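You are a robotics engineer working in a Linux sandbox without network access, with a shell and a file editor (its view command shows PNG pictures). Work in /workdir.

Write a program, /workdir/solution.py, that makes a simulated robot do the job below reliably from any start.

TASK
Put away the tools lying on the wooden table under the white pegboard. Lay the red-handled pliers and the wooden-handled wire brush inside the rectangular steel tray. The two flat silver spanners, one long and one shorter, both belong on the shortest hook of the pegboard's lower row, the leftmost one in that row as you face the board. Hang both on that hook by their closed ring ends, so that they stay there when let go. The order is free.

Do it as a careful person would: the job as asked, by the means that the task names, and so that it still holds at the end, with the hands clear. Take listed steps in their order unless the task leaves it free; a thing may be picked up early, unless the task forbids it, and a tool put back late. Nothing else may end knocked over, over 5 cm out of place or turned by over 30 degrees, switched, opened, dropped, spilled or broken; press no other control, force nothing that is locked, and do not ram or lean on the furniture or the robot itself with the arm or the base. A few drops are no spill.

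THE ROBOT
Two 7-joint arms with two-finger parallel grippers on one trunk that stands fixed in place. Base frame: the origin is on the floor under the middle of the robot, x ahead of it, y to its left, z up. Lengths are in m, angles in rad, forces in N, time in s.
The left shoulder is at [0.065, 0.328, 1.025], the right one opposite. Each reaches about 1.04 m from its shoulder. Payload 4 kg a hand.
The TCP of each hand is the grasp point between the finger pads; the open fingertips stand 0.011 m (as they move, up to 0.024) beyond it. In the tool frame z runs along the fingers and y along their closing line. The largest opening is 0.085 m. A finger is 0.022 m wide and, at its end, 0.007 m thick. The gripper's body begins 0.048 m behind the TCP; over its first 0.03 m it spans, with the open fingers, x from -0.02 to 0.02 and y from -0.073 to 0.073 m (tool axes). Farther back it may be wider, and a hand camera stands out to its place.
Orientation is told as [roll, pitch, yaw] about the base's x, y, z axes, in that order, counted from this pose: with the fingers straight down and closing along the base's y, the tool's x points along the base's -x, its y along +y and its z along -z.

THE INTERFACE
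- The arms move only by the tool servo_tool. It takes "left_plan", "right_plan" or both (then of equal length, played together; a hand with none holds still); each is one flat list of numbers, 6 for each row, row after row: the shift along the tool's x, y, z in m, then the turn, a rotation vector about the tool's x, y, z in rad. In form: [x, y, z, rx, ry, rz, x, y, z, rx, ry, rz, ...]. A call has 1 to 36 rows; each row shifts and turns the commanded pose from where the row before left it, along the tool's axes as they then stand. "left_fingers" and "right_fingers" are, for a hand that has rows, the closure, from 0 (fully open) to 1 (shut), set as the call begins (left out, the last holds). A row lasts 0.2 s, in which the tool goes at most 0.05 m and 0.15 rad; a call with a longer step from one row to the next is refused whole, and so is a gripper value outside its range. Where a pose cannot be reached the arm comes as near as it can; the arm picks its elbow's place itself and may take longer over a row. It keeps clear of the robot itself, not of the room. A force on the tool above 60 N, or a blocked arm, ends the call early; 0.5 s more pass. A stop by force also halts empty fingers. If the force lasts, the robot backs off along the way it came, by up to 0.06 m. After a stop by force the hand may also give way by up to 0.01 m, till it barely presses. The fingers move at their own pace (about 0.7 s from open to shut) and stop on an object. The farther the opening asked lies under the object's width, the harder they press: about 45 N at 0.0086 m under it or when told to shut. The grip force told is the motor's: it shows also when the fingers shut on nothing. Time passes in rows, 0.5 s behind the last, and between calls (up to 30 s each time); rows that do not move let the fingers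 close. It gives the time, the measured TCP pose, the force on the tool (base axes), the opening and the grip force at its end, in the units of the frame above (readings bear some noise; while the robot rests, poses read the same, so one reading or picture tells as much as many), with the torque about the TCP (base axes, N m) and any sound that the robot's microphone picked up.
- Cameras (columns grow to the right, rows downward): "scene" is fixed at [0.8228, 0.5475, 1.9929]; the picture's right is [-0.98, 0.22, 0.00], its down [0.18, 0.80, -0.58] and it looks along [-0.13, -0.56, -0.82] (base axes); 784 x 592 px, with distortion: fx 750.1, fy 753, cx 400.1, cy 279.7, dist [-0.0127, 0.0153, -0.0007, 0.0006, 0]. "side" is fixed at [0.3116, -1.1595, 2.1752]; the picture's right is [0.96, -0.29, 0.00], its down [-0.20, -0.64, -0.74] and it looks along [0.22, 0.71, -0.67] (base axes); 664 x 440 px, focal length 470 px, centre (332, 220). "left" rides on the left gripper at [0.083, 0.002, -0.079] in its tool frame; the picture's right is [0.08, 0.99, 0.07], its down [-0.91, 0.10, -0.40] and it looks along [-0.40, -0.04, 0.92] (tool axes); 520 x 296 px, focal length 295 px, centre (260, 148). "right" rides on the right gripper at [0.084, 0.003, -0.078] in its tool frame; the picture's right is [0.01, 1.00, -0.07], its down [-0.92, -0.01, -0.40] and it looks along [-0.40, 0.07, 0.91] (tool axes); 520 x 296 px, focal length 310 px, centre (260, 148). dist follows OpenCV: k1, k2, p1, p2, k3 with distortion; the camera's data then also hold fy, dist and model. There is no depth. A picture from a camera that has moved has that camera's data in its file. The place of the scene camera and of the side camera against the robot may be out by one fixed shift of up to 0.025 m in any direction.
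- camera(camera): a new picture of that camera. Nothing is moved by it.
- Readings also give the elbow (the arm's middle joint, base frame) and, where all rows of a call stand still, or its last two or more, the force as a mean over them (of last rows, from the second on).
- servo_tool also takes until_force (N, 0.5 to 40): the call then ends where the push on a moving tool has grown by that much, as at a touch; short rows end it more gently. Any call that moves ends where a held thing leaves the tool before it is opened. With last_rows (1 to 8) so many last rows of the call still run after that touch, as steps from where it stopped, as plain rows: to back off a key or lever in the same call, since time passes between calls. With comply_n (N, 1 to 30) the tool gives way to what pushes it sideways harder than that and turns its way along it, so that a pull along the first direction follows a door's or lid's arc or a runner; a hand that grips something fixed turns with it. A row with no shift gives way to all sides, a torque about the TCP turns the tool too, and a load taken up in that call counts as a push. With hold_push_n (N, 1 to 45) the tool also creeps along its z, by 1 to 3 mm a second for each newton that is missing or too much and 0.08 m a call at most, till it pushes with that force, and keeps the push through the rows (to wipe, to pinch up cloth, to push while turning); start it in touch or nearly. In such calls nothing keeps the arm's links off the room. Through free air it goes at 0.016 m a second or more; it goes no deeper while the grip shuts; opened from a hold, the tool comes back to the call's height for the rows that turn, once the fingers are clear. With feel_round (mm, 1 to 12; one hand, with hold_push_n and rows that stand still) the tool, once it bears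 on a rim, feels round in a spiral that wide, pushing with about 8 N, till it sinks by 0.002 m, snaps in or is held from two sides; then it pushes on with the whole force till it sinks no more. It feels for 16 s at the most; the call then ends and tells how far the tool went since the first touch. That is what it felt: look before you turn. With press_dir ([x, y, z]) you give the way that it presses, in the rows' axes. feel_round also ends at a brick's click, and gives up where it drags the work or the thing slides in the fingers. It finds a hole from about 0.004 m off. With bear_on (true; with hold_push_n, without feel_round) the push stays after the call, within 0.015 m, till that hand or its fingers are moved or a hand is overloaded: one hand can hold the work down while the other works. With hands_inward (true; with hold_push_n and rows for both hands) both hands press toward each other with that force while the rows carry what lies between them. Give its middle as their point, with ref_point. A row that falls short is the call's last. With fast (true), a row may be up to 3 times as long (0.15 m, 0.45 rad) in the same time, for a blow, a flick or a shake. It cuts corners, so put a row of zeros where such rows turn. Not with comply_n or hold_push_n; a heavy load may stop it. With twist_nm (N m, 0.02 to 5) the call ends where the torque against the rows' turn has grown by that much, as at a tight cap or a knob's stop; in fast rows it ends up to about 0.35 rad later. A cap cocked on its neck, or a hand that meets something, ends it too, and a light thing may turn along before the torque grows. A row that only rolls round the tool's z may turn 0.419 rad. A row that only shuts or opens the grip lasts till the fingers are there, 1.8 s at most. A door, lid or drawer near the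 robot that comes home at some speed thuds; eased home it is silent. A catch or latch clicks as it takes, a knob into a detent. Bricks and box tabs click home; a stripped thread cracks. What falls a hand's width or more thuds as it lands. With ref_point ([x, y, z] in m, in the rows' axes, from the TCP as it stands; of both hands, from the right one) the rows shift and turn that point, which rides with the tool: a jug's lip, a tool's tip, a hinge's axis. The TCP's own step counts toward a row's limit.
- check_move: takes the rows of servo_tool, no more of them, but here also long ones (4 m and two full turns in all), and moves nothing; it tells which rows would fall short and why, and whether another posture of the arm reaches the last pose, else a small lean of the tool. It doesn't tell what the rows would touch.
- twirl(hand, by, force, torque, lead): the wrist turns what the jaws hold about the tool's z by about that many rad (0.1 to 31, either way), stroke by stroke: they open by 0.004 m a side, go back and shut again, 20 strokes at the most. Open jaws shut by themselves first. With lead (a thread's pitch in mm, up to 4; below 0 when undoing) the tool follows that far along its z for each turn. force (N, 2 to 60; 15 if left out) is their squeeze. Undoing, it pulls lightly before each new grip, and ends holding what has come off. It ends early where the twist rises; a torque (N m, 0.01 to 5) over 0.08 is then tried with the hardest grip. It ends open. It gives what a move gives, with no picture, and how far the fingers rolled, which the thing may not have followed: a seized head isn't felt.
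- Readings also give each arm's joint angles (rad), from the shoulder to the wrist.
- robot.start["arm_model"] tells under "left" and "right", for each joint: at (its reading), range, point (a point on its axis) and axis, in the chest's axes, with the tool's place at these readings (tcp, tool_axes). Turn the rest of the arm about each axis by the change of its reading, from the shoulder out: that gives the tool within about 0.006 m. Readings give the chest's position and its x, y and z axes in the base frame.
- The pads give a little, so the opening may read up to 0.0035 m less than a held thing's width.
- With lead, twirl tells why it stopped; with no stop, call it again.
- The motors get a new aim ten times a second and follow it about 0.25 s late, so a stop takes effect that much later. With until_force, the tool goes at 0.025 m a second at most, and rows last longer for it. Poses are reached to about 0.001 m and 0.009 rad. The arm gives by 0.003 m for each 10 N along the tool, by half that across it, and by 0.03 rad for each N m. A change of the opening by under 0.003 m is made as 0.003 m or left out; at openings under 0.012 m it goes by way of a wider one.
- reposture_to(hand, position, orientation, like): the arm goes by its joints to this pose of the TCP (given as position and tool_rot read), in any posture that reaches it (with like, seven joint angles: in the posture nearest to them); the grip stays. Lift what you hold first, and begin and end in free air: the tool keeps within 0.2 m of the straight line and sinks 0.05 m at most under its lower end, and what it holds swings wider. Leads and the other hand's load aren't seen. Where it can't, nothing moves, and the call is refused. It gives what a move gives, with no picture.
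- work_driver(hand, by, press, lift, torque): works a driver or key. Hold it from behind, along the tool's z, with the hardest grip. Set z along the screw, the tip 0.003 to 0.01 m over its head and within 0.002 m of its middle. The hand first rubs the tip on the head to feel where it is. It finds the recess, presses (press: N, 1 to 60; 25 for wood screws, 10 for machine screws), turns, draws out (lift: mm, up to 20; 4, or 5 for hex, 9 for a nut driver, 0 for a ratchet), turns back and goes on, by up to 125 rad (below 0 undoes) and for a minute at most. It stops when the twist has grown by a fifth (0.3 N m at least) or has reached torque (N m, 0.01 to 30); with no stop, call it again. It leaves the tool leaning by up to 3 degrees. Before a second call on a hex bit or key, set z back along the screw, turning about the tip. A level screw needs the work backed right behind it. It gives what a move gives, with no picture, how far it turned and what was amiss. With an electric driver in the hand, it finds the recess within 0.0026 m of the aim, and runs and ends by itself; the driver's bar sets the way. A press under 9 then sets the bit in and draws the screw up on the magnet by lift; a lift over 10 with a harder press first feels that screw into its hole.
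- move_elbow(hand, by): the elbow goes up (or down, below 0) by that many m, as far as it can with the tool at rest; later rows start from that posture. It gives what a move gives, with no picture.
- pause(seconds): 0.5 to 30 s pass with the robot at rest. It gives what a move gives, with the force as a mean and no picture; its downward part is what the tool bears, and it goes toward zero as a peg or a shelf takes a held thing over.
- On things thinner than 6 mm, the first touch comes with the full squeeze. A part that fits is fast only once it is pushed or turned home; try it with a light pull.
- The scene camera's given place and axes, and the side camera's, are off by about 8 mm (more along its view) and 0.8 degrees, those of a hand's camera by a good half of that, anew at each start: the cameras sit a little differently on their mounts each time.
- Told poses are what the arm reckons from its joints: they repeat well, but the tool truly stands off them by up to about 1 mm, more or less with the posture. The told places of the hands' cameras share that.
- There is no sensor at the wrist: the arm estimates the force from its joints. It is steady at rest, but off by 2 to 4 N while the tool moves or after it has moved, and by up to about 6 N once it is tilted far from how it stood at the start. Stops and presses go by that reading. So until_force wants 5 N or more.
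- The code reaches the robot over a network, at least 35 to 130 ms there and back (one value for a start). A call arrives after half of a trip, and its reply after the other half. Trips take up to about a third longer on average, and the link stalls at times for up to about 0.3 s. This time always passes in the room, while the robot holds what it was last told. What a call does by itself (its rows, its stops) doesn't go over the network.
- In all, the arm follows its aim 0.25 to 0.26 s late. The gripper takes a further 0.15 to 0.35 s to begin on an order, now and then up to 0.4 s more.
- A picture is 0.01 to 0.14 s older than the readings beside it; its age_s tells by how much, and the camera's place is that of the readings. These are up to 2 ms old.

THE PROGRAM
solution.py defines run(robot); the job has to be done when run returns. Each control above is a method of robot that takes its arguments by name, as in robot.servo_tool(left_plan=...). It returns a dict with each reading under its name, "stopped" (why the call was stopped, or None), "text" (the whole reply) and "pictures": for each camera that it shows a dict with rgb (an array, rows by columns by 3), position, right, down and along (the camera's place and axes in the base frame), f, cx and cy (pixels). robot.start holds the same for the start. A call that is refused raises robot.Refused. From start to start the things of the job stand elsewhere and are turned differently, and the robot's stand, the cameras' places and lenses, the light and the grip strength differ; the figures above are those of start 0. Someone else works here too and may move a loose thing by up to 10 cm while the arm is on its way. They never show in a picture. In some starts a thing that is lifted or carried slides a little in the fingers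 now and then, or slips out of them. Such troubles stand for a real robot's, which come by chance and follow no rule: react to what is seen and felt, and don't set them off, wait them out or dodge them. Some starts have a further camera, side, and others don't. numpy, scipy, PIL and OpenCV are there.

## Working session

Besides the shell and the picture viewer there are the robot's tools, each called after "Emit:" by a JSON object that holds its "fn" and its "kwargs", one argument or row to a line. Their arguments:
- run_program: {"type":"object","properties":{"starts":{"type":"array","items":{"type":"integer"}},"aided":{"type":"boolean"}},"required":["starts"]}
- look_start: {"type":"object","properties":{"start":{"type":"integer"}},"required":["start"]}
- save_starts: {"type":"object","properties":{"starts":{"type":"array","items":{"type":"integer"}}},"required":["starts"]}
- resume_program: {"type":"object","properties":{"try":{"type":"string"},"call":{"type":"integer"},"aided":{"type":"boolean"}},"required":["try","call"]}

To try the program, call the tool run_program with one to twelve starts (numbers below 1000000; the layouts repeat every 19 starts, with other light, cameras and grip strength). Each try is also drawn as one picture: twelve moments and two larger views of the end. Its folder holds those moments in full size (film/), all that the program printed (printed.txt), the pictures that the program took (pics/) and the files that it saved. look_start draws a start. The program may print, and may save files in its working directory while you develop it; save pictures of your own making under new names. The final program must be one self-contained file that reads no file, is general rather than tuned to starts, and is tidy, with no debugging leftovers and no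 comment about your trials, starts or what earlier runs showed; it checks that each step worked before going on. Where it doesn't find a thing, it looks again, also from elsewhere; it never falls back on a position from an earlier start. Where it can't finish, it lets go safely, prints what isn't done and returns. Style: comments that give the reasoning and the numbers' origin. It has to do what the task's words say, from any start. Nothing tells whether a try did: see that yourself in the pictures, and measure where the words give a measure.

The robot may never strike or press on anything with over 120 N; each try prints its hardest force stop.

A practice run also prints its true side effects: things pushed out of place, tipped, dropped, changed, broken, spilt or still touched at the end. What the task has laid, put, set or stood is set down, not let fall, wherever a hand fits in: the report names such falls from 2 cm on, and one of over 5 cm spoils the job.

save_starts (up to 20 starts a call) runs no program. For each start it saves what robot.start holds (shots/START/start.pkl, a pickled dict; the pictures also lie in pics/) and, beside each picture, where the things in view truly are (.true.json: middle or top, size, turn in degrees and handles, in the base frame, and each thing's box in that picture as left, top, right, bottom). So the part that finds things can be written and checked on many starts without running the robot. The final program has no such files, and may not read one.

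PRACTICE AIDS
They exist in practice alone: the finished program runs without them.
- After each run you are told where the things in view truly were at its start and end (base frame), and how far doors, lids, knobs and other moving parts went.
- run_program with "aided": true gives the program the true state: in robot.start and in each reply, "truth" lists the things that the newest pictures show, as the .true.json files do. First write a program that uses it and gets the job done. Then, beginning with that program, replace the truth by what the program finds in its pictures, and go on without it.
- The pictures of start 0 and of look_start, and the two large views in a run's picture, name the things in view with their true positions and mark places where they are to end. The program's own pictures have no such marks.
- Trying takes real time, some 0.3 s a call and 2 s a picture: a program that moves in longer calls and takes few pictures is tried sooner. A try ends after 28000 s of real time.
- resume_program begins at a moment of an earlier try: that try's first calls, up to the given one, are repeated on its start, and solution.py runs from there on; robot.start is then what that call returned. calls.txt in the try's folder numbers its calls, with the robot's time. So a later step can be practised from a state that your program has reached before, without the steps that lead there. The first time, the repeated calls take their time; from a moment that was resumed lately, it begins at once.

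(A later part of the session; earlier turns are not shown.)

```bash
cd /workdir/dev; cat parts/80_handle.py parts/67_hook.py
```

```text
# --------------------------------------------------------------------------------------
# Handling: one move of one thing, from the grip to the release.
# --------------------------------------------------------------------------------------

FEELING = 0.0075  # m/s; a stop comes 0.25 s late, which then adds only 2 mm or 6 N


class Mishap(Trouble):
    """A thing has moved or slipped, which says nothing against the plan."""


class Handling:
    def __init__(self, planner, arm, grip):
        self.planner, self.room, self.thing = planner, planner.room, planner.thing
        self.arm, self.grip = arm, grip
        self.held = None  # the thing's pose in the tool's axes

    def bring_to(self, goal):
        """Take the thing to its goal, or else back to where it lay."""
        origin, purpose = self.thing.pose, self.grip.purpose
        try:
            self.reach_down()
            if purpose == "lay":
                self.pick_up()
                self.lay(goal)
            elif purpose == "hang":
                self.pick_up()
                self.hang()
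            elif purpose == "shut":
                self.arm.move(opening=0, rest=4)
            else:
                self.slide((goal - origin)[:3, 3])
        finally:
            if len(self.arm.load) and self.holds():
                note("put back")  # DEV
                self.put_back(origin)
            self.arm.load = self.arm.load[:0]
            self.arm.move(opening=self.grip.opening, rest=1)
            self.arm.withdraw()
            self.arm.move(opening=WIDEST, rest=1)

    def see_again(self):
        """Refine the thing's pose, and tell whether it is still there. From so near, a thing
        may fit its outline with as little as 0.24; the place that it has left has up to 0.12."""
        thing = self.thing
        match = Match([self.arm.look()], thing.shape, thing.pose, thing.scale)
        note("%.2f/%.0f" % (match.likeness, apart(match.pose, thing.pose) * 1e3))  # DEV
        if match.shares.sum() < 0.3:  # it is behind the fingers
            return True
        if match.likeness < 0.18 or apart(match.pose, thing.pose) > 0.016:
            return False
        if match.likeness > 0.3:
            thing.pose = match.pose
        return True

    def feel_down(self, at):
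        """Lower the open fingers till they touch, and tell how far that is over the surface
        that the thing was taken to lie on."""
        arm, room, thing = self.arm, self.room, self.thing
        floor = shift(z=-thing.shape.fingertips) @ at
        arm.move(shift(z=0.008) @ floor, until_force=12)
        for _ in range(2):  # the force is only estimated, so an early touch has to be felt twice
            if arm.move(shift(z=-0.012) @ floor, speed=FEELING, until_force=6):
                note("notouch")  # DEV
                return -0.002  # there is air under the fingers, so they may as well grip deeper
            rise = within(thing.pose, place(arm.pose, hand_corners(self.grip.opening)))[:, 2].min()
            note("z%.1f" % (rise * 1e3))  # DEV
            if rise < 0.002:
                break
        # The thinnest shaft is 6 mm thick; by sight alone, heights are known only about that well.
        by_sight = room.is_perched(thing) or not room.table_touched
        if rise > max(0.005, 0.4 * thing.shape.top) + 0.003 * by_sight:
            raise Trouble(f"a finger came down on something next to the {thing.name}")
        if (by_sight or rise < -0.002) and not room.is_perched(thing):
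            room.note_touch(room.table + rise)
        return rise

    def reach_down(self):
        arm, thing, grip, shape = self.arm, self.thing, self.grip, self.thing.shape

        def aim_anew():
            if not self.see_again():
                raise Mishap(f"the {thing.name} is no longer where it was")
            return thing.pose @ grip.pose

        at = thing.pose @ grip.pose
        if not arm.travel(shift(z=0.1) @ at, at):
            raise Trouble(f"the {arm.side} hand doesn't get to the {thing.name}")
        just_above = shift(z=shape.top - shape.fingertips + 0.012) @ aim_anew()
        if not arm.move(just_above, opening=grip.opening, until_force=12):
            raise Trouble(f"something is in the way to the {thing.name}")
        at = aim_anew()
        if shape.fingertips < 0.008:
            arm.move(shift(z=self.feel_down(at)) @ at, speed=0.03)
            return
        # For a tall thing sight is good enough, and lower down the brush's bristles splay out.
        arm.move(at, until_force=12)
        if not arm.is_at(at):
            raise Trouble(f"a finger came down on something next to the {thing.name}")

    def close(self):
        self.arm.move(opening=0, rest=4)
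        note("w%.1f" % (self.arm.read("width") * 1e3))  # DEV
        if abs(self.arm.read("width") - self.grip.width) > 0.005:
            raise Trouble(f"the fingers didn't close on the {self.thing.name} as planned")

    def slide(self, way):
        arm, thing = self.arm, self.thing
        if self.grip.purpose == "drag":
            self.close()
        start, slack = shift(z=0.002) @ arm.aim, RAKE_GAP * (self.grip.purpose == "rake")
        arm.move(start, speed=0.03)
        arm.move(shift(*way + slack * unit(way)) @ start, until_force=12)
        note("slid %.0f/%.0f" % (np.linalg.norm((arm.pose - start)[:3, 3]) * 1e3, np.linalg.norm(way) * 1e3))  # DEV
        thing.pose = shift(*way) @ thing.pose
        self.let_go(shift(z=0.06) @ arm.aim)

    def pick_up(self):
        arm, thing, shape = self.arm, self.thing, self.thing.shape
        self.close()
        self.see_again()
        self.held, thing.pose = np.linalg.inv(arm.pose) @ thing.pose, None
        thing.may_be_perched = True  # until it is set down as planned
        self.room.laid = [tool for tool in self.room.laid if tool is not thing]
        arm.load = place(self.held, np.vstack([thing.footprint, thing.footprint + shape.top * Z]))
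        arm.move(shift(z=0.02) @ arm.aim, speed=0.03)

    def holds(self):
        return self.arm.read("width") > 0.004

    def check_hold(self):
        self.thing.last_seen = self.arm.pose[:3, 3]
        if not self.holds():
            self.thing.slips += 1
            raise Mishap(f"the {self.thing.name} slipped from the fingers")

    def carry(self, *path):
        self.check_hold()
        self.arm.withdraw()
        self.check_hold()
        arrived = self.arm.travel(*path)
        self.check_hold()
        if not arrived:
            raise Trouble(f"the {self.arm.side} hand doesn't get the {self.thing.name} to its place")

    def lower(self, at):
        """Lower the load till it rests, and tell whether that is where it should."""
        self.arm.move(shift(z=0.05) @ at, speed=0.1)
        self.check_hold()
        self.arm.move(shift(z=-0.003) @ at, until_force=8)
        self.check_hold()
        note("dz%.0f" % ((self.arm.pose - at)[2, 3] * 1e3))  # DEV
        return self.arm.pose[2, 3] - at[2, 3] < 0.012

    def let_go(self, away, by=LETTING_GO):
        self.arm.move(opening=max(self.grip.width, self.arm.read("width")) + by, rest=4)
        self.arm.load = self.arm.load[:0]
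        self.arm.move(away, speed=0.06)

    def put_back(self, origin):
        at = origin @ self.grip.pose
        if self.arm.travel(shift(z=0.13) @ at, at):
            self.arm.move(shift(z=0.05) @ at, speed=0.1)
        if self.holds():  # from wherever it has got to, the load goes down till it rests
            self.arm.move(shift(z=at[2, 3] - self.arm.aim[2, 3] - 0.003) @ self.arm.aim, until_force=8)
        self.thing.pose, self.thing.last_seen = origin, self.arm.pose[:3, 3]
        self.let_go(shift(z=0.06) @ self.arm.aim)

    def check_tray(self):
        """Past the load only a part of the rim shows, so the tray counts as moved only if its
        rim fits clearly better elsewhere."""
        tray, views = self.room.tray, [self.arm.look(self.arm.load)]
        old = Match(views, tray.shape, tray.pose, tray.scale)
        poses = candidates(self.room, views, tray.shape, tray.scale) if old.likeness < SURE else []
        others = [Match(views, tray.shape, pose, tray.scale) for pose in poses]
        best = max((match for match in [old, *others] if match.shares.sum() >= 0.8 * old.shares.sum()),
                   key=lambda match: match.likeness + 0.15 * (match is old))
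        note("tray %.2f/%.0f" % (best.likeness, np.linalg.norm((best.pose - tray.pose)[:3, 3]) * 1e3))  # DEV
        if np.linalg.norm((best.pose - tray.pose)[:3, 3]) > 0.015 or best.likeness < 0.15:
            tray.pose = None
            raise Trouble("the tray is no longer where it was")

    def lay(self, goal):
        arm, room = self.arm, self.room
        at = goal @ np.linalg.inv(self.held)
        self.carry(shift(z=0.13) @ at, at)
        into_tray = room.is_over_tray(goal[None, :3, 3])
        if into_tray:
            self.check_tray()
        if not self.lower(at):
            raise Trouble(f"the {self.thing.name} came down on something")
        self.let_go(shift(z=0.06) @ arm.aim)
        self.thing.pose = shift(*goal[:2, 3], room.table) @ turn(Z, heading(goal))
        self.thing.may_be_perched = False
        if into_tray:
            room.laid.append(self.thing)

    def see_ring(self):
        """Measure where the ring is in the hand, and tell how far that is from what was thought."""
        before = self.held @ self.thing.ring
        self.held, likeness = ring_in_hand(self.arm.look(), self.thing, self.held)
        change = step_between(before, self.held @ self.thing.ring)
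        note("ring %.2f" % likeness, (change[:3] * 1e3).round().astype(int))  # DEV
        if likeness < 0.31:  # true fits have 0.35 to 0.6, false ones up to 0.29
            raise Trouble(f"the {self.thing.name}'s ring isn't to be seen in the hand")
        return np.linalg.norm(change[:3])

    def hang(self):
        arm = self.arm

        def way():
            return self.planner.onto_hook(self.held @ self.thing.ring)

        self.carry(*way())
        for _ in range(4):
            # The ring is measured before the bare board, and again right before the tip.
            self.see_ring()
            if not arm.move(*way()[:2], speed=0.04):
                break
            if self.see_ring() < 0.004 and self.thread(way()):
                self.let_go(arm.aim @ shift(z=-0.07), by=0.018)  # with room for it to swing
                self.room.hung.append(self.thing)
                return
            arm.move(way()[0], speed=0.04)
            self.check_hold()
        self.check_hold()
        raise Trouble(f"the {self.thing.name}'s ring doesn't go onto the hook")

    def thread(self, way):
        """Lead the ring along the prong, and tell whether the prong then bears it: within the
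        hole's radius, lowering has to meet a force. If not, go back the way it came."""
        arm = self.arm
        arm.move(*way[1:], speed=0.025, until_force=10)
        self.check_hold()
        reached = np.argmin([apart(arm.pose, pose) for pose in way])
        if reached >= len(way) - 3:  # past the tip
            arm.move(shift(z=-0.018) @ arm.aim, speed=FEELING, until_force=7)
            self.check_hold()
            note("bear", reached, bool(arm.reply["stopped"]), round((arm.pose - way[reached])[2, 3] * 1e3))  # DEV
            if arm.reply["stopped"]:
                return True
        arm.move(*way[reached:0:-1], speed=0.025, until_force=15)
        self.check_hold()
        note("BACK", reached, bool(arm.reply["stopped"]))  # DEV
        return bool(arm.reply["stopped"])  # a ring that can't be drawn off is on the prong


# --------------------------------------------------------------------------------------
# The hook: a plate with two short prongs whose tips turn up. In mm, in its own axes, as
# triangulated from close pictures.
# --------------------------------------------------------------------------------------

PLATE = along_lines(both_sides([(-2, 0, -4), (-2, 18, -4), (-2, 18, 23.6), (-2, 0, 23.6)]), 0.003)
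PRONGS = along_lines(both_sides([(-6, 11, 0), (-49.4, 11, 2.5), (-58, 11, 20.5)]), 0.002)
WIRE_RADIUS = 0.0021


def hook_likeness(views, poses, softness):
    fits = []
    for view in views:
        (plate, along_plate), (wire, along_wire) = (
            (place(poses, points), directions @ poses[0, :3, :3].T)
            for points, directions in (PLATE, PRONGS))
        aside = WIRE_RADIUS * unit(np.cross(wire - view.pose[:3, 3], along_wire))
        fits.append([view.on_edges(points, directions, softness).mean(1) for points, directions in
                     ((plate, along_plate), (wire + aside, along_wire), (wire - aside, along_wire))])
    return np.mean(fits, (0, 1))


def fit_hook(views, board, sideways, upwards):
    """The best places for the hook among these offsets on the board, each with its likeness."""
    poses = board @ shift(0, *lattice(sideways, upwards).T)
    scores = np.concatenate([hook_likeness(views, some, 1.5)
                             for some in np.array_split(poses, len(sideways))])
    found = []
    while len(found) < 3 and scores.max() > 0:
        pose = poses[scores.argmax()]
        scores[np.linalg.norm(poses[:, :3, 3] - pose[:3, 3], axis=1) < 0.05] = 0
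        best, likeness = climb(lambda xyz, softness: hook_likeness(views, pose @ shift(*xyz), softness),
                               np.zeros(3), [0.002] * 3, SHARP)
        found.append((likeness, pose @ shift(*best)))
    return found


def ring_in_hand(view, spanner, held):
    """Where a spanner is in the tool's axes, near where it was, and how well its ring fits.
    Between the pads it can slide and pivot; sideways it seems to stand off by what is left of
    the camera's error, and so does the hook."""
    ring = held @ spanner.ring
    points, directions = spanner.ring_lines
    points = within(spanner.ring, points * spanner.scale)
    sight = -within(view.tool @ ring, view.pose[:3, 3])
    lever = -within(ring, [-PAD, 0, FINGERTIP])[0]

    def moved(farther, across, aside, tilt):
        # Only its size tells its distance, so that is searched apart from its place in the picture.
        way = sight + np.multiply.outer(across, unit(np.cross(sight, Y))) + np.multiply.outer(aside, Y)
        x, y, z = way.T * (1 + farther) - np.reshape(sight, (3,) + (1,) * np.ndim(farther))
        return ring @ shift(x, y, z) @ turn(Y, tilt - np.arctan2(z, x + lever))

    def score(numbers, softness):
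        poses = view.tool @ moved(*numbers)
        placed = place(poses, points)
        fit = view.on_edges(placed, directions @ np.swapaxes(poses[:, :3, :3], 1, 2), softness)
        return fit.mean(1) / view.sample(view.clear, placed).mean(1).clip(0.7) - 20 * numbers[3] ** 2

    tries = lattice(np.arange(-0.2, 0.21, 0.025), np.arange(-36, 37) / 1000,
                    np.arange(-4.8, 5, 1.2) / 1000, [0])
    best, likeness = climb(score, tries[score(tries.T, 1.5).argmax()], [0.012, 5e-4, 5e-4, 0.02], SHARP)
    return moved(*best) @ np.linalg.inv(spanner.ring), likeness


def dark_width(view, board, top, bottom):
    """How wide the things are that hang before the white board, between these depths under
    the hook. Its holes don't count, as they take up less than half of any upright line."""
    across, down = np.arange(-45, 46) / 1000, np.arange(top, bottom, 0.001)
    light = view.sample(view.rgb.mean(2), place(board, lattice([-0.025], across, -down)))
    light = np.percentile(light.reshape(len(across), -1), 70, axis=1)
    return (light < 0.7 * light.max()).sum() / 1000
```

```bash
cd /workdir/dev; cat parts/50_things.py parts/60_room.py parts/30_arm.py
```

```text
# --------------------------------------------------------------------------------------
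# The things. Outlines are in mm, read off close pictures that were rectified to the table;
# x runs along a thing, from its middle, and z = 0 is what it lies on. Seen from above, the
# thing is to the right of each line.
# --------------------------------------------------------------------------------------


def both_sides(*lines):
    return [[(x, side * y, *z) for x, y, *z in line][::side] for line in lines for side in (1, -1)]


def arc(x, radius, first, last, y=0):
    angles = np.linspace(first, last, 19) * DEG
    return np.column_stack([x + radius * np.cos(angles), y + radius * np.sin(angles)])


def along_lines(lines, spacing, level=None):
    """Evenly spaced points (m) on polylines (mm), and the lines' directions there."""
    points, directions = [], []
    for line in lines:
        line = np.array([(*point, level)[:3] for point in line]) / 1000
        run = np.r_[0, np.cumsum(np.linalg.norm(np.diff(line, axis=0), axis=1))]
        stops = np.linspace(0, run[-1], int(run[-1] / spacing) + 2)
        ends = np.column_stack([np.interp(stops, run, values) for values in line.T])
        points.append((ends[1:] + ends[:-1]) / 2)
        directions.append(unit(np.diff(ends, axis=0)))
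    return np.vstack(points), np.vstack(directions)


class Shape:
    """A thing as it looks from above while it lies on one of its faces."""

    def __init__(self, outline, level, top, holds=(), ends=(), fingertips=0, gapes=False):
        lines = [along_lines(lines, 0.0025, level) for lines in outline.values()]
        self.points, self.directions = np.hstack(lines)
        self.colours = np.repeat(list(outline), [len(points) for points, _ in lines])
        self.outward = np.cross(Z, self.directions)
        x = self.points[:, 0] / np.abs(self.points[:, 0]).max()
        parts = np.array([x < -0.7, np.abs(x) <= 0.7, x > 0.7])
        self.parts = parts / parts.sum(1, keepdims=True)  # to average over each end and the middle
        self.level, self.top = level / 1000, top / 1000  # heights of the outline, of the top
        self.holds = np.array(holds) / 1000  # x and width of places to grip, the balanced first
        self.ends = np.array(ends) / 1000  # x, y and width of further places to drag it by
        self.fingertips = fingertips / 1000  # how high they stay over the table
        self.gapes = gapes  # whether it has to be squeezed shut before it is carried


class Thing:
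    def __init__(self, name, *shapes):
        self.name, self.shapes = name, shapes
        self.shape, self.pose, self.scale = shapes[0], None, 1.0
        self.scales_seen = []
        self.last_seen = None  # where to begin looking for it while its pose isn't known
        self.slips = 0
        self.may_be_perched = False

    def note(self, match):
        self.scales_seen.append(match.scale)
        self.shape, self.pose, self.scale = match.shape, match.pose, np.median(self.scales_seen)
        self.last_seen = match.pose[:3, 3]
        self.likeness = match.likeness  # DEV

    @property
    def outline(self):
        return self.shape.points * self.scale

    @property
    def footprint(self):
        return self.outline[::3] * [1, 1, 0]


def body(thing):
    """Points that fill a thing's outline where it lies, by strokes from there to its axis."""
    outline = thing.shape.points * thing.scale
    shares = np.linspace(0, 1, int(np.abs(outline[:, 1]).max() / 0.001))
    outline = np.vstack([outline, outline + 0.0012 * thing.shape.directions])
    return place(thing.pose, np.vstack([outline * [1, share, 1] for share in shares]))


class Spanner(Thing):
    """A combination spanner, with its ring towards +x. Its jaw slants to either side,
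    depending on the face it lies on, so of that only the throat is drawn."""

    def __init__(self, name, ring, head, shaft, thickness, prong):
        (x, outer, inner), (head_x, head_radius) = ring, head

        def rim(radius, first, last, z):
            return [(*point, z) for point in arc(x, radius, first, last)]

        def width(at):
            return 2 * np.interp(at, *np.transpose(shaft)) + 1

        hole = rim(inner, 0, 180, thickness)
        outline = both_sides(arc(head_x, head_radius, 130, 40), arc(head_x - 2, inner - 2, 0, 80),
                             shaft, rim(outer - 0.5, 135, 0, thickness - 1), hole)
        holds = [(at, width(at)) for at in (-3, -18, 12)]
        ends = [(at, 0, width(at)) for at in (-0.6 * x, 0.65 * x)]
        ends += [(head_x, 0, 2 * head_radius), (x, 0, 2 * outer)]
        super().__init__(name, Shape({STEEL: outline}, 0.6 * thickness, thickness, holds, ends, -1))
        self.prong = prong
        self.sizes = np.array([x, outer, inner, thickness]) / 1000
        # The ring as the hand that holds it sees it: the upper face within its rounded rim,
        # the flanks, and the far side of the hole's lower edge.
        flank = [(x, outer, thickness - 1.5), *rim(outer, 90, 125, 1)]
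        self.ring_lines = along_lines(both_sides(rim(0.95 * outer, 0, 180, thickness), hole, flank,
                                                 rim(inner, 0, 45, 0)), 0.002)

    @property
    def ring(self):
        x, _, _, thickness = self.sizes * self.scale
        return shift(x, 0, thickness / 2)


def the_tray():
    rim = [(-149, 0), *arc(-139, 10, 180, 90, 99), *arc(139, 10, 90, 0, 99), (149, 0)]
    return Thing("tray", Shape({STEEL: both_sides(rim)}, 44, 45))


def the_brush():
    back = [(-133, 0), (-131, 7), (-122, 11.5), (-90, 12), (-20, 10), (-8, 10.5), (12, 14.5),
            (118, 14.5), (129, 11), (133, 0)]
    holds = [(25, 30), (50, 30), (-25, 20.5), (75, 30), (-50, 21.5)]
    outline = {ORANGE: both_sides(back, arc(-123, 4, 0, 180))}
    return Thing("wire brush", Shape(outline, 33, 40, holds, [(105, 0, 30), (-95, 0, 24)], 14))


def the_pliers():
    """The pliers shut, and hinged open about their rivet in steps of 6 degrees. They are held
    by the handles only: the steel head is too smooth, and too far from the point of balance."""
    handle = [(-86, 20), (-82, 26.5), (-50, 26.5), (-20, 24.5), (0, 22.5), (11, 23), (16, 18),
              (14, 8), (7, 6), (-2, 9), (-30, 12.5), (-60, 14.5), (-82, 14.5), (-86, 20)]
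    shank, jaw = [(16, 17.5), (34, 11), (46, 12.5)], [(46, 12.5), (66, 12.5), (86, 6), (86, 0)]

    def hinged(line, degrees):
        return (np.array(line) - [46, 0]) @ turn(Z, -degrees * DEG)[:2, :2] + [46, 0]

    shapes = []
    for gape in range(0, 31, 6):
        outline = {RED: both_sides(hinged(handle, -gape / 2)),
                   STEEL: both_sides(hinged(shank, -gape / 2), hinged(jaw, gape / 2))}
        holds = [(max(5, gape - 18), 67)] if gape else [(5, 48), (-20, 51)]
        x, y = hinged([-50, 20], -gape / 2)
        ends = [(50, 0, 25 + gape / 6), (x, y, 13), (x, -y, 13)]
        shapes.append(Shape(outline, 9, 18, holds, ends, 1, gapes=gape > 0))
    return Thing("pliers", *shapes)


def the_spanners():
    long = [(-86, 15.5), (-70, 12.7), (-40, 11.4), (0, 11), (70, 10.4), (90, 10.8), (101, 12.5)]
    short = [(-72, 12), (-58, 10), (-33, 9), (0, 8.6), (58, 8.3), (74, 8.6), (83, 10)]
    return (Spanner("long spanner", (114.5, 18.1, 12.5), (-107, 25), long, 13.6, PRONG_Y),
            Spanner("short spanner", (94.5, 14, 9.7), (-88, 19.5), short, 11, -PRONG_Y))


# --------------------------------------------------------------------------------------
# The room: what is known of the board, the table and the things on it.
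# --------------------------------------------------------------------------------------

PRONG_Y = 0.011
TRAY_FLOOR = 0.002
CELL = 0.0025
# The map of the table, in the hook's axes: generous about a table as wide as the board.
MAP_X, MAP_Y = np.arange(-0.8, 0, CELL), np.arange(-1.15, 0.35, CELL)


def distance_from(mask):
    return ndimage.distance_transform_edt(~mask) * CELL


def grown(mask, by):
    return distance_from(mask) <= by


def wider_than(mask, width):
    return grown(~grown(~mask, width / 2), width / 2)


class Room:
    def __init__(self):
        self.board = None  # on the board at the hook; x into the board, y to the left, z up
        self.table = 0.8  # the height of its top; a usual one, until it is measured
        self.table_touched = False
        self.tray, self.spanners = the_tray(), the_spanners()
        # In the order of work: the brush needs a whole side of the tray.
        self.tools = [the_brush(), the_pliers(), *self.spanners]
        self.hung, self.laid = [], []  # what was let go on the hook, and in the tray
        # Maps: where the table isn't known to be bare, where what covers it is white or green,
        # and what lies off the table or beyond its two ends.
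        self.covered = np.ones((len(MAP_X), len(MAP_Y)), bool)
        self.pale, self.green, self.off_table, self.beside_table = np.zeros((4, *self.covered.shape), bool)
        self.beside_table[np.ix_(MAP_X > -0.6, (MAP_Y < -0.95) | (MAP_Y > 0.25))] = True

    @property
    def ground(self):
        """The hook's axes, lowered to the table."""
        return shift(z=self.table - self.board[2, 3]) @ self.board

    def chart(self, level=0.0):
        """The map's points, so high over the table."""
        return place(self.ground, lattice(MAP_X, MAP_Y, [level])).reshape(len(MAP_X), -1, 3)

    def from_above(self, view, image, level=0.0):
        """An image of a view laid on the map, and where it shows the map."""
        layers = view.sample(np.dstack([image, view.clear]), self.chart(level))
        return layers[..., :-1], cv2.erode(layers[..., -1], np.ones((7, 7))) > 0.99

    def cells(self, points):
        x, y, _ = np.moveaxis(within(self.board, points), -1, 0)
        return tuple(np.clip(np.rint((v - axis[0]) / CELL).astype(int), 0, len(axis) - 1)
                     for v, axis in ((x, MAP_X), (y, MAP_Y)))

    def mask_of(self, points):
        mask = np.zeros_like(self.covered)
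        mask[self.cells(points)] = True
        return mask

    def lying(self, *but):
        return [thing for thing in (self.tray, *self.tools)
                if thing not in but and thing.pose is not None]

    def note_touch(self, height):
        for thing in self.lying():
            thing.pose = shift(z=height - self.table) @ thing.pose
        self.table, self.table_touched = height, True

    def is_perched(self, thing):
        """Whether the thing lies on top of something else, with one end at least."""
        return thing.pose[2, 3] > self.table + 0.003

    def note_clutter(self, views):
        """Map what these views show on the table besides the tools and the tray. Bare wood
        has one hue, and no sharp edges across its grain, which runs along the board."""
        votes, known = np.zeros((4, *self.covered.shape)), np.zeros_like(self.covered)
        for view in views:
            light = np.log(view.rgb.mean(2) + 12)
            layers, seen = self.from_above(view, np.dstack(
                [view.hue, view.colours[..., STEEL], light, blur(light, 1) - blur(light, 4)]))
            hue, (steel, light, detail) = layers[..., :2], np.moveaxis(layers[..., 2:], -1, 0)
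            wooden = seen & (steel < 0.3)
            if wooden.sum() < 2000:
                continue
            wood, white = np.median(hue[wooden], 0), steel * (light > np.median(light[wooden]))
            # Sheen on the wood weakens its hue by up to a third, but doesn't turn it.
            weaker, turned = hue @ wood / (wood @ wood) - 1, hue @ unit(wood[::-1] * [1, -1])
            unlike = np.max(np.abs([weaker / 0.45, turned / 0.05, np.gradient(detail, axis=1) / 0.018]), 0)
            eye, hidden = view.pose[:3, 3], [np.empty((0, 3))]
            for thing in self.lying():
                for share in (0, 0.5, 1):
                    rays = body(thing) + (share * thing.shape.top - thing.shape.level) * Z - eye
                    hidden.append(eye + rays * (self.table - eye[2]) / rays[:, 2:])
            hidden = grown(self.mask_of(np.vstack(hidden)), 0.012)
            known, seen = known | (seen & hidden), seen & ~hidden
            votes += seen * np.array([np.minimum(unlike, 1.7), white, hue[..., 0] < -0.2, seen])
        odd, pale, green, weight = votes
        found = ~grown(~grown(wider_than(odd > weight, 0.005), 0.015), 0.015)
        self.covered = np.where(weight > 0, wider_than(found, 0.015), self.covered & ~known)
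        self.pale = np.where(weight > 0, pale > 0.5 * weight, self.pale)
        self.green = np.where(weight > 0, green > 0.4 * weight, self.green)

    def note_table_edges(self):
        """The table is the rectangle about the largest bare patch, less what overhangs it."""
        patches, _ = ndimage.label(wider_than(~self.covered, 0.04))
        bare = patches == np.bincount(patches[patches > 0]).argmax()
        bare &= ~grown(self.mask_of(body(self.tray)), 0.03)
        rows, columns = (np.flatnonzero(count > 0.15 * count.max()) for count in (bare.sum(1), bare.sum(0)))
        self.off_table[:] = True
        self.off_table[rows[0]:, columns[0]:columns[-1]] = False
        self.beside_table = ~grown(~self.off_table, 0.04)
        self.beside_table[:rows[0]] = False

    def obstacles(self, but):
        """For the tray and then each other obstacle, the map of the distance from it, negative
        inside, and its height. Heights of clutter go by its looks: wide and white is paper,
        anything else that is wide or green a sieve or the cup, and the rest stones or a scoop.
        Furniture may stand next to the table's ends."""
        clutter = self.covered & ~grown(self.off_table | self.mask_of(body(but)), 0.015)
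        clutter &= ~grown(wider_than(clutter & self.pale, 0.08), 0.04)
        tall = grown(wider_than(clutter, 0.08) | wider_than(self.green, 0.015), 0.04)
        found = [(self.mask_of(body(thing)), thing.pose[2, 3] - self.table + thing.shape.top)
                 for thing in self.lying(but)]
        found += [(clutter, 0.035), (clutter & tall, 0.12), (self.beside_table, 1.0)]
        return [(distance_from(mask) - distance_from(~mask), top) for mask, top in found if mask.any()]

    def bare_distance(self, but):
        taken = self.mask_of(np.vstack([body(thing) for thing in self.lying(but)]))
        return distance_from(self.covered | self.off_table | taken)

    def is_over_tray(self, points):
        return (np.abs(within(self.tray.pose, points)) < np.abs(self.tray.outline).max(0))[:, :2].all()

    def lies_in_tray(self, tool):
        return (tool.pose is not None and self.tray.pose is not None and not self.is_perched(tool)
                and self.is_over_tray(place(tool.pose, tool.outline)))


# --------------------------------------------------------------------------------------
# Moving an arm.
# --------------------------------------------------------------------------------------

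WIDEST = 0.085  # the gripper's largest opening
FINGERTIP = 0.024  # how far the nearly shut fingers stand beyond the TCP
PAD = 0.011  # half a finger's width
# The outermost points of fingers, camera and wrist, in the tool's axes.
HAND = np.array([[0, 0.05, FINGERTIP], [0, -0.05, FINGERTIP], [0.11, 0.045, -0.075],
                 [0.11, -0.045, -0.075], [-0.065, 0, -0.075], [0, 0, -0.35]])
# The start pose of the tool, but with the elbow on top, from where all postures are near.
UNFOLDED = np.array([0, -0.1, 0, 1.5, 0, 1.6, 1.57])
PARKED = np.array([-1, -0.55, 0, 1, 0, 1.65, 0])  # folded up and turned from the other arm
ABOVE_CLUTTER = 0.15  # the tallest things on the table stand 0.12 high
OFF_BOARD = 0.19  # the longest hooks stand out by 0.15


class Trouble(Exception):
    """A step did not work; the text says which."""


class Arm:
    def __init__(self, robot, side, room):
        self.robot, self.side, self.room = robot, side, room
        self.reply = robot.start
        self.kin = Kinematics(robot.start["arm_model"][side], robot.start["chest position"])
        self.aim = self.pose  # rows count from the commanded pose, not from the measured one
        picture = robot.start["pictures"][side]
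        self.mount = np.linalg.inv(self.pose) @ told_pose(picture)
        self.half_view = picture["cy"] / picture["f"]
        self.mount_error = np.eye(4)  # from the told camera to the true one, once calibrated
        self.white = np.zeros(2)  # the hue of white in its pictures, likewise
        self.load = np.empty((0, 3))  # the outermost points of what it holds

    def read(self, name):
        return np.array(self.reply[f"{self.side}_{name}"])

    @property
    def pose(self):
        axes = Rotation.from_euler("xyz", self.read("tool_rot")).as_matrix() @ FINGERS_DOWN
        return pose_of(self.read("position"), axes)

    def is_at(self, pose):
        off = step_between(pose, self.pose)
        return np.linalg.norm(off[:3]) < 0.006 and np.linalg.norm(off[3:]) < 0.04

    def move(self, *poses, speed=0.15, opening=None, rest=0, **options):
        """Go straight from pose to pose and tell whether the last one was reached."""
        way = straight([self.aim, *poses], 0.2 * speed, min(0.14, 0.02 + 0.7 * speed))  # 0.2 s a row
        rows = [step_between(a, b) for a, b in zip(way, way[1:])] + [np.zeros(6)] * rest
        self.aim = way[-1]
        if opening is not None:
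            options[f"{self.side}_fingers"] = float(1 - opening / WIDEST)
        for first in range(0, len(rows), 36):
            options[f"{self.side}_plan"] = np.ravel(rows[first:first + 36]).tolist()
            self.reply = self.robot.servo_tool(**options)
            if self.reply["stopped"]:
                self.aim = self.pose
                return False
        if not self.is_at(self.aim):
            self.aim = self.pose
            return False
        return True

    def reposture(self, pose, joints):
        with warnings.catch_warnings():  # at gimbal lock any of the equal answers will do
            warnings.simplefilter("ignore")
            angles = Rotation.from_matrix(pose[:3, :3] @ FINGERS_DOWN).as_euler("xyz")
        try:
            self.reply = self.robot.reposture_to(hand=self.side, position=pose[:3, 3].tolist(),
                                                 orientation=angles.tolist(), like=joints.tolist())
        except self.robot.Refused:
            return False
        self.aim = pose if self.is_at(pose) else self.pose
        return self.is_at(pose)

    def in_free_air(self, poses):
        """The poses, raised over the things on the table and drawn back from the board."""
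        if self.room.board is None:
            return poses
        points = place(poses, np.vstack([HAND, self.load]))
        up = np.clip(self.room.table + ABOVE_CLUTTER - points[..., 2].min(-1), 0, None)
        back = np.clip(within(self.room.board, points)[..., 0].max(-1) + OFF_BOARD, 0, None)
        return shift(*np.multiply.outer(self.room.board[:2, 0], -back), up) @ poses

    def withdraw(self):
        """Go into free air, and bring up an elbow that has rolled under."""
        self.move(self.in_free_air(self.aim))
        _, elbow, wrist = self.kin.forward(self.read("joint angles"))
        if 2 * elbow[2] < self.kin.shoulder[2] + wrist[2]:
            note("ELBOW", self.read("joint angles"))  # DEV
            self.reply = self.robot.move_elbow(hand=self.side, by=0.5)

    def swing(self, joints, goal=None):
        """Go to a posture along the way that evenly turning joints would take. The elbow
        drifts while rows run, so it is put back between the legs of the way."""
        start = self.read("joint angles")
        count = int(np.abs(joints - start).max() / 0.1) + 1
        postures = np.linspace(start, joints, count + 1)[1:]
        way = self.in_free_air(self.kin.forward(postures)[0])
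        if goal is not None:
            way[-1] = goal
        for leg in np.array_split(np.arange(count), count // 12 + 1):
            self.move(*way[leg], speed=0.24)
            if self.reply["stopped"]:
                return False
            if np.abs(self.read("joint angles") - postures[leg[-1]]).max() > 0.35:
                self.reposture(way[leg[-1]], postures[leg[-1]])
        return self.is_at(way[-1])

    def travel(self, *path):
        """Go through free air to the start of a path, in a posture that can follow it."""
        self.withdraw()
        path = np.array([self.in_free_air(path[0]), *path])
        (joints, *_), cost = self.kin.follow(path)
        cost += self.kin.drift(joints, path) + 0.06 * ((joints - self.read("joint angles")) ** 2).sum(-1)
        if not np.isfinite(cost.min()):
            return False
        return self.swing(joints[cost.argmin()], path[0]) and self.move(path[1])

    def look(self, *in_the_way):
        time.sleep(0.2)  # a picture is up to 0.14 s old, and must be of the arm at rest
        return View(self.robot.camera(camera=self.side)["pictures"][self.side], self, *in_the_way)

    def look_from(self, cameras, costs):
        """A picture from the best of these camera poses that is in reach."""
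        poses = cameras @ np.linalg.inv(self.mount @ self.mount_error)
        costs = costs + self.kin.effort(np.stack([self.in_free_air(poses), poses], 1))
        costs += 50 * self.room.beside_table[self.room.cells(place(poses, HAND))].any(-1)
        for choice in np.argsort(costs)[:3]:
            if np.isfinite(costs[choice]) and self.travel(poses[choice]):
                return self.look()
        raise Trouble(f"the {self.side} camera can't get to where it should look from")
```

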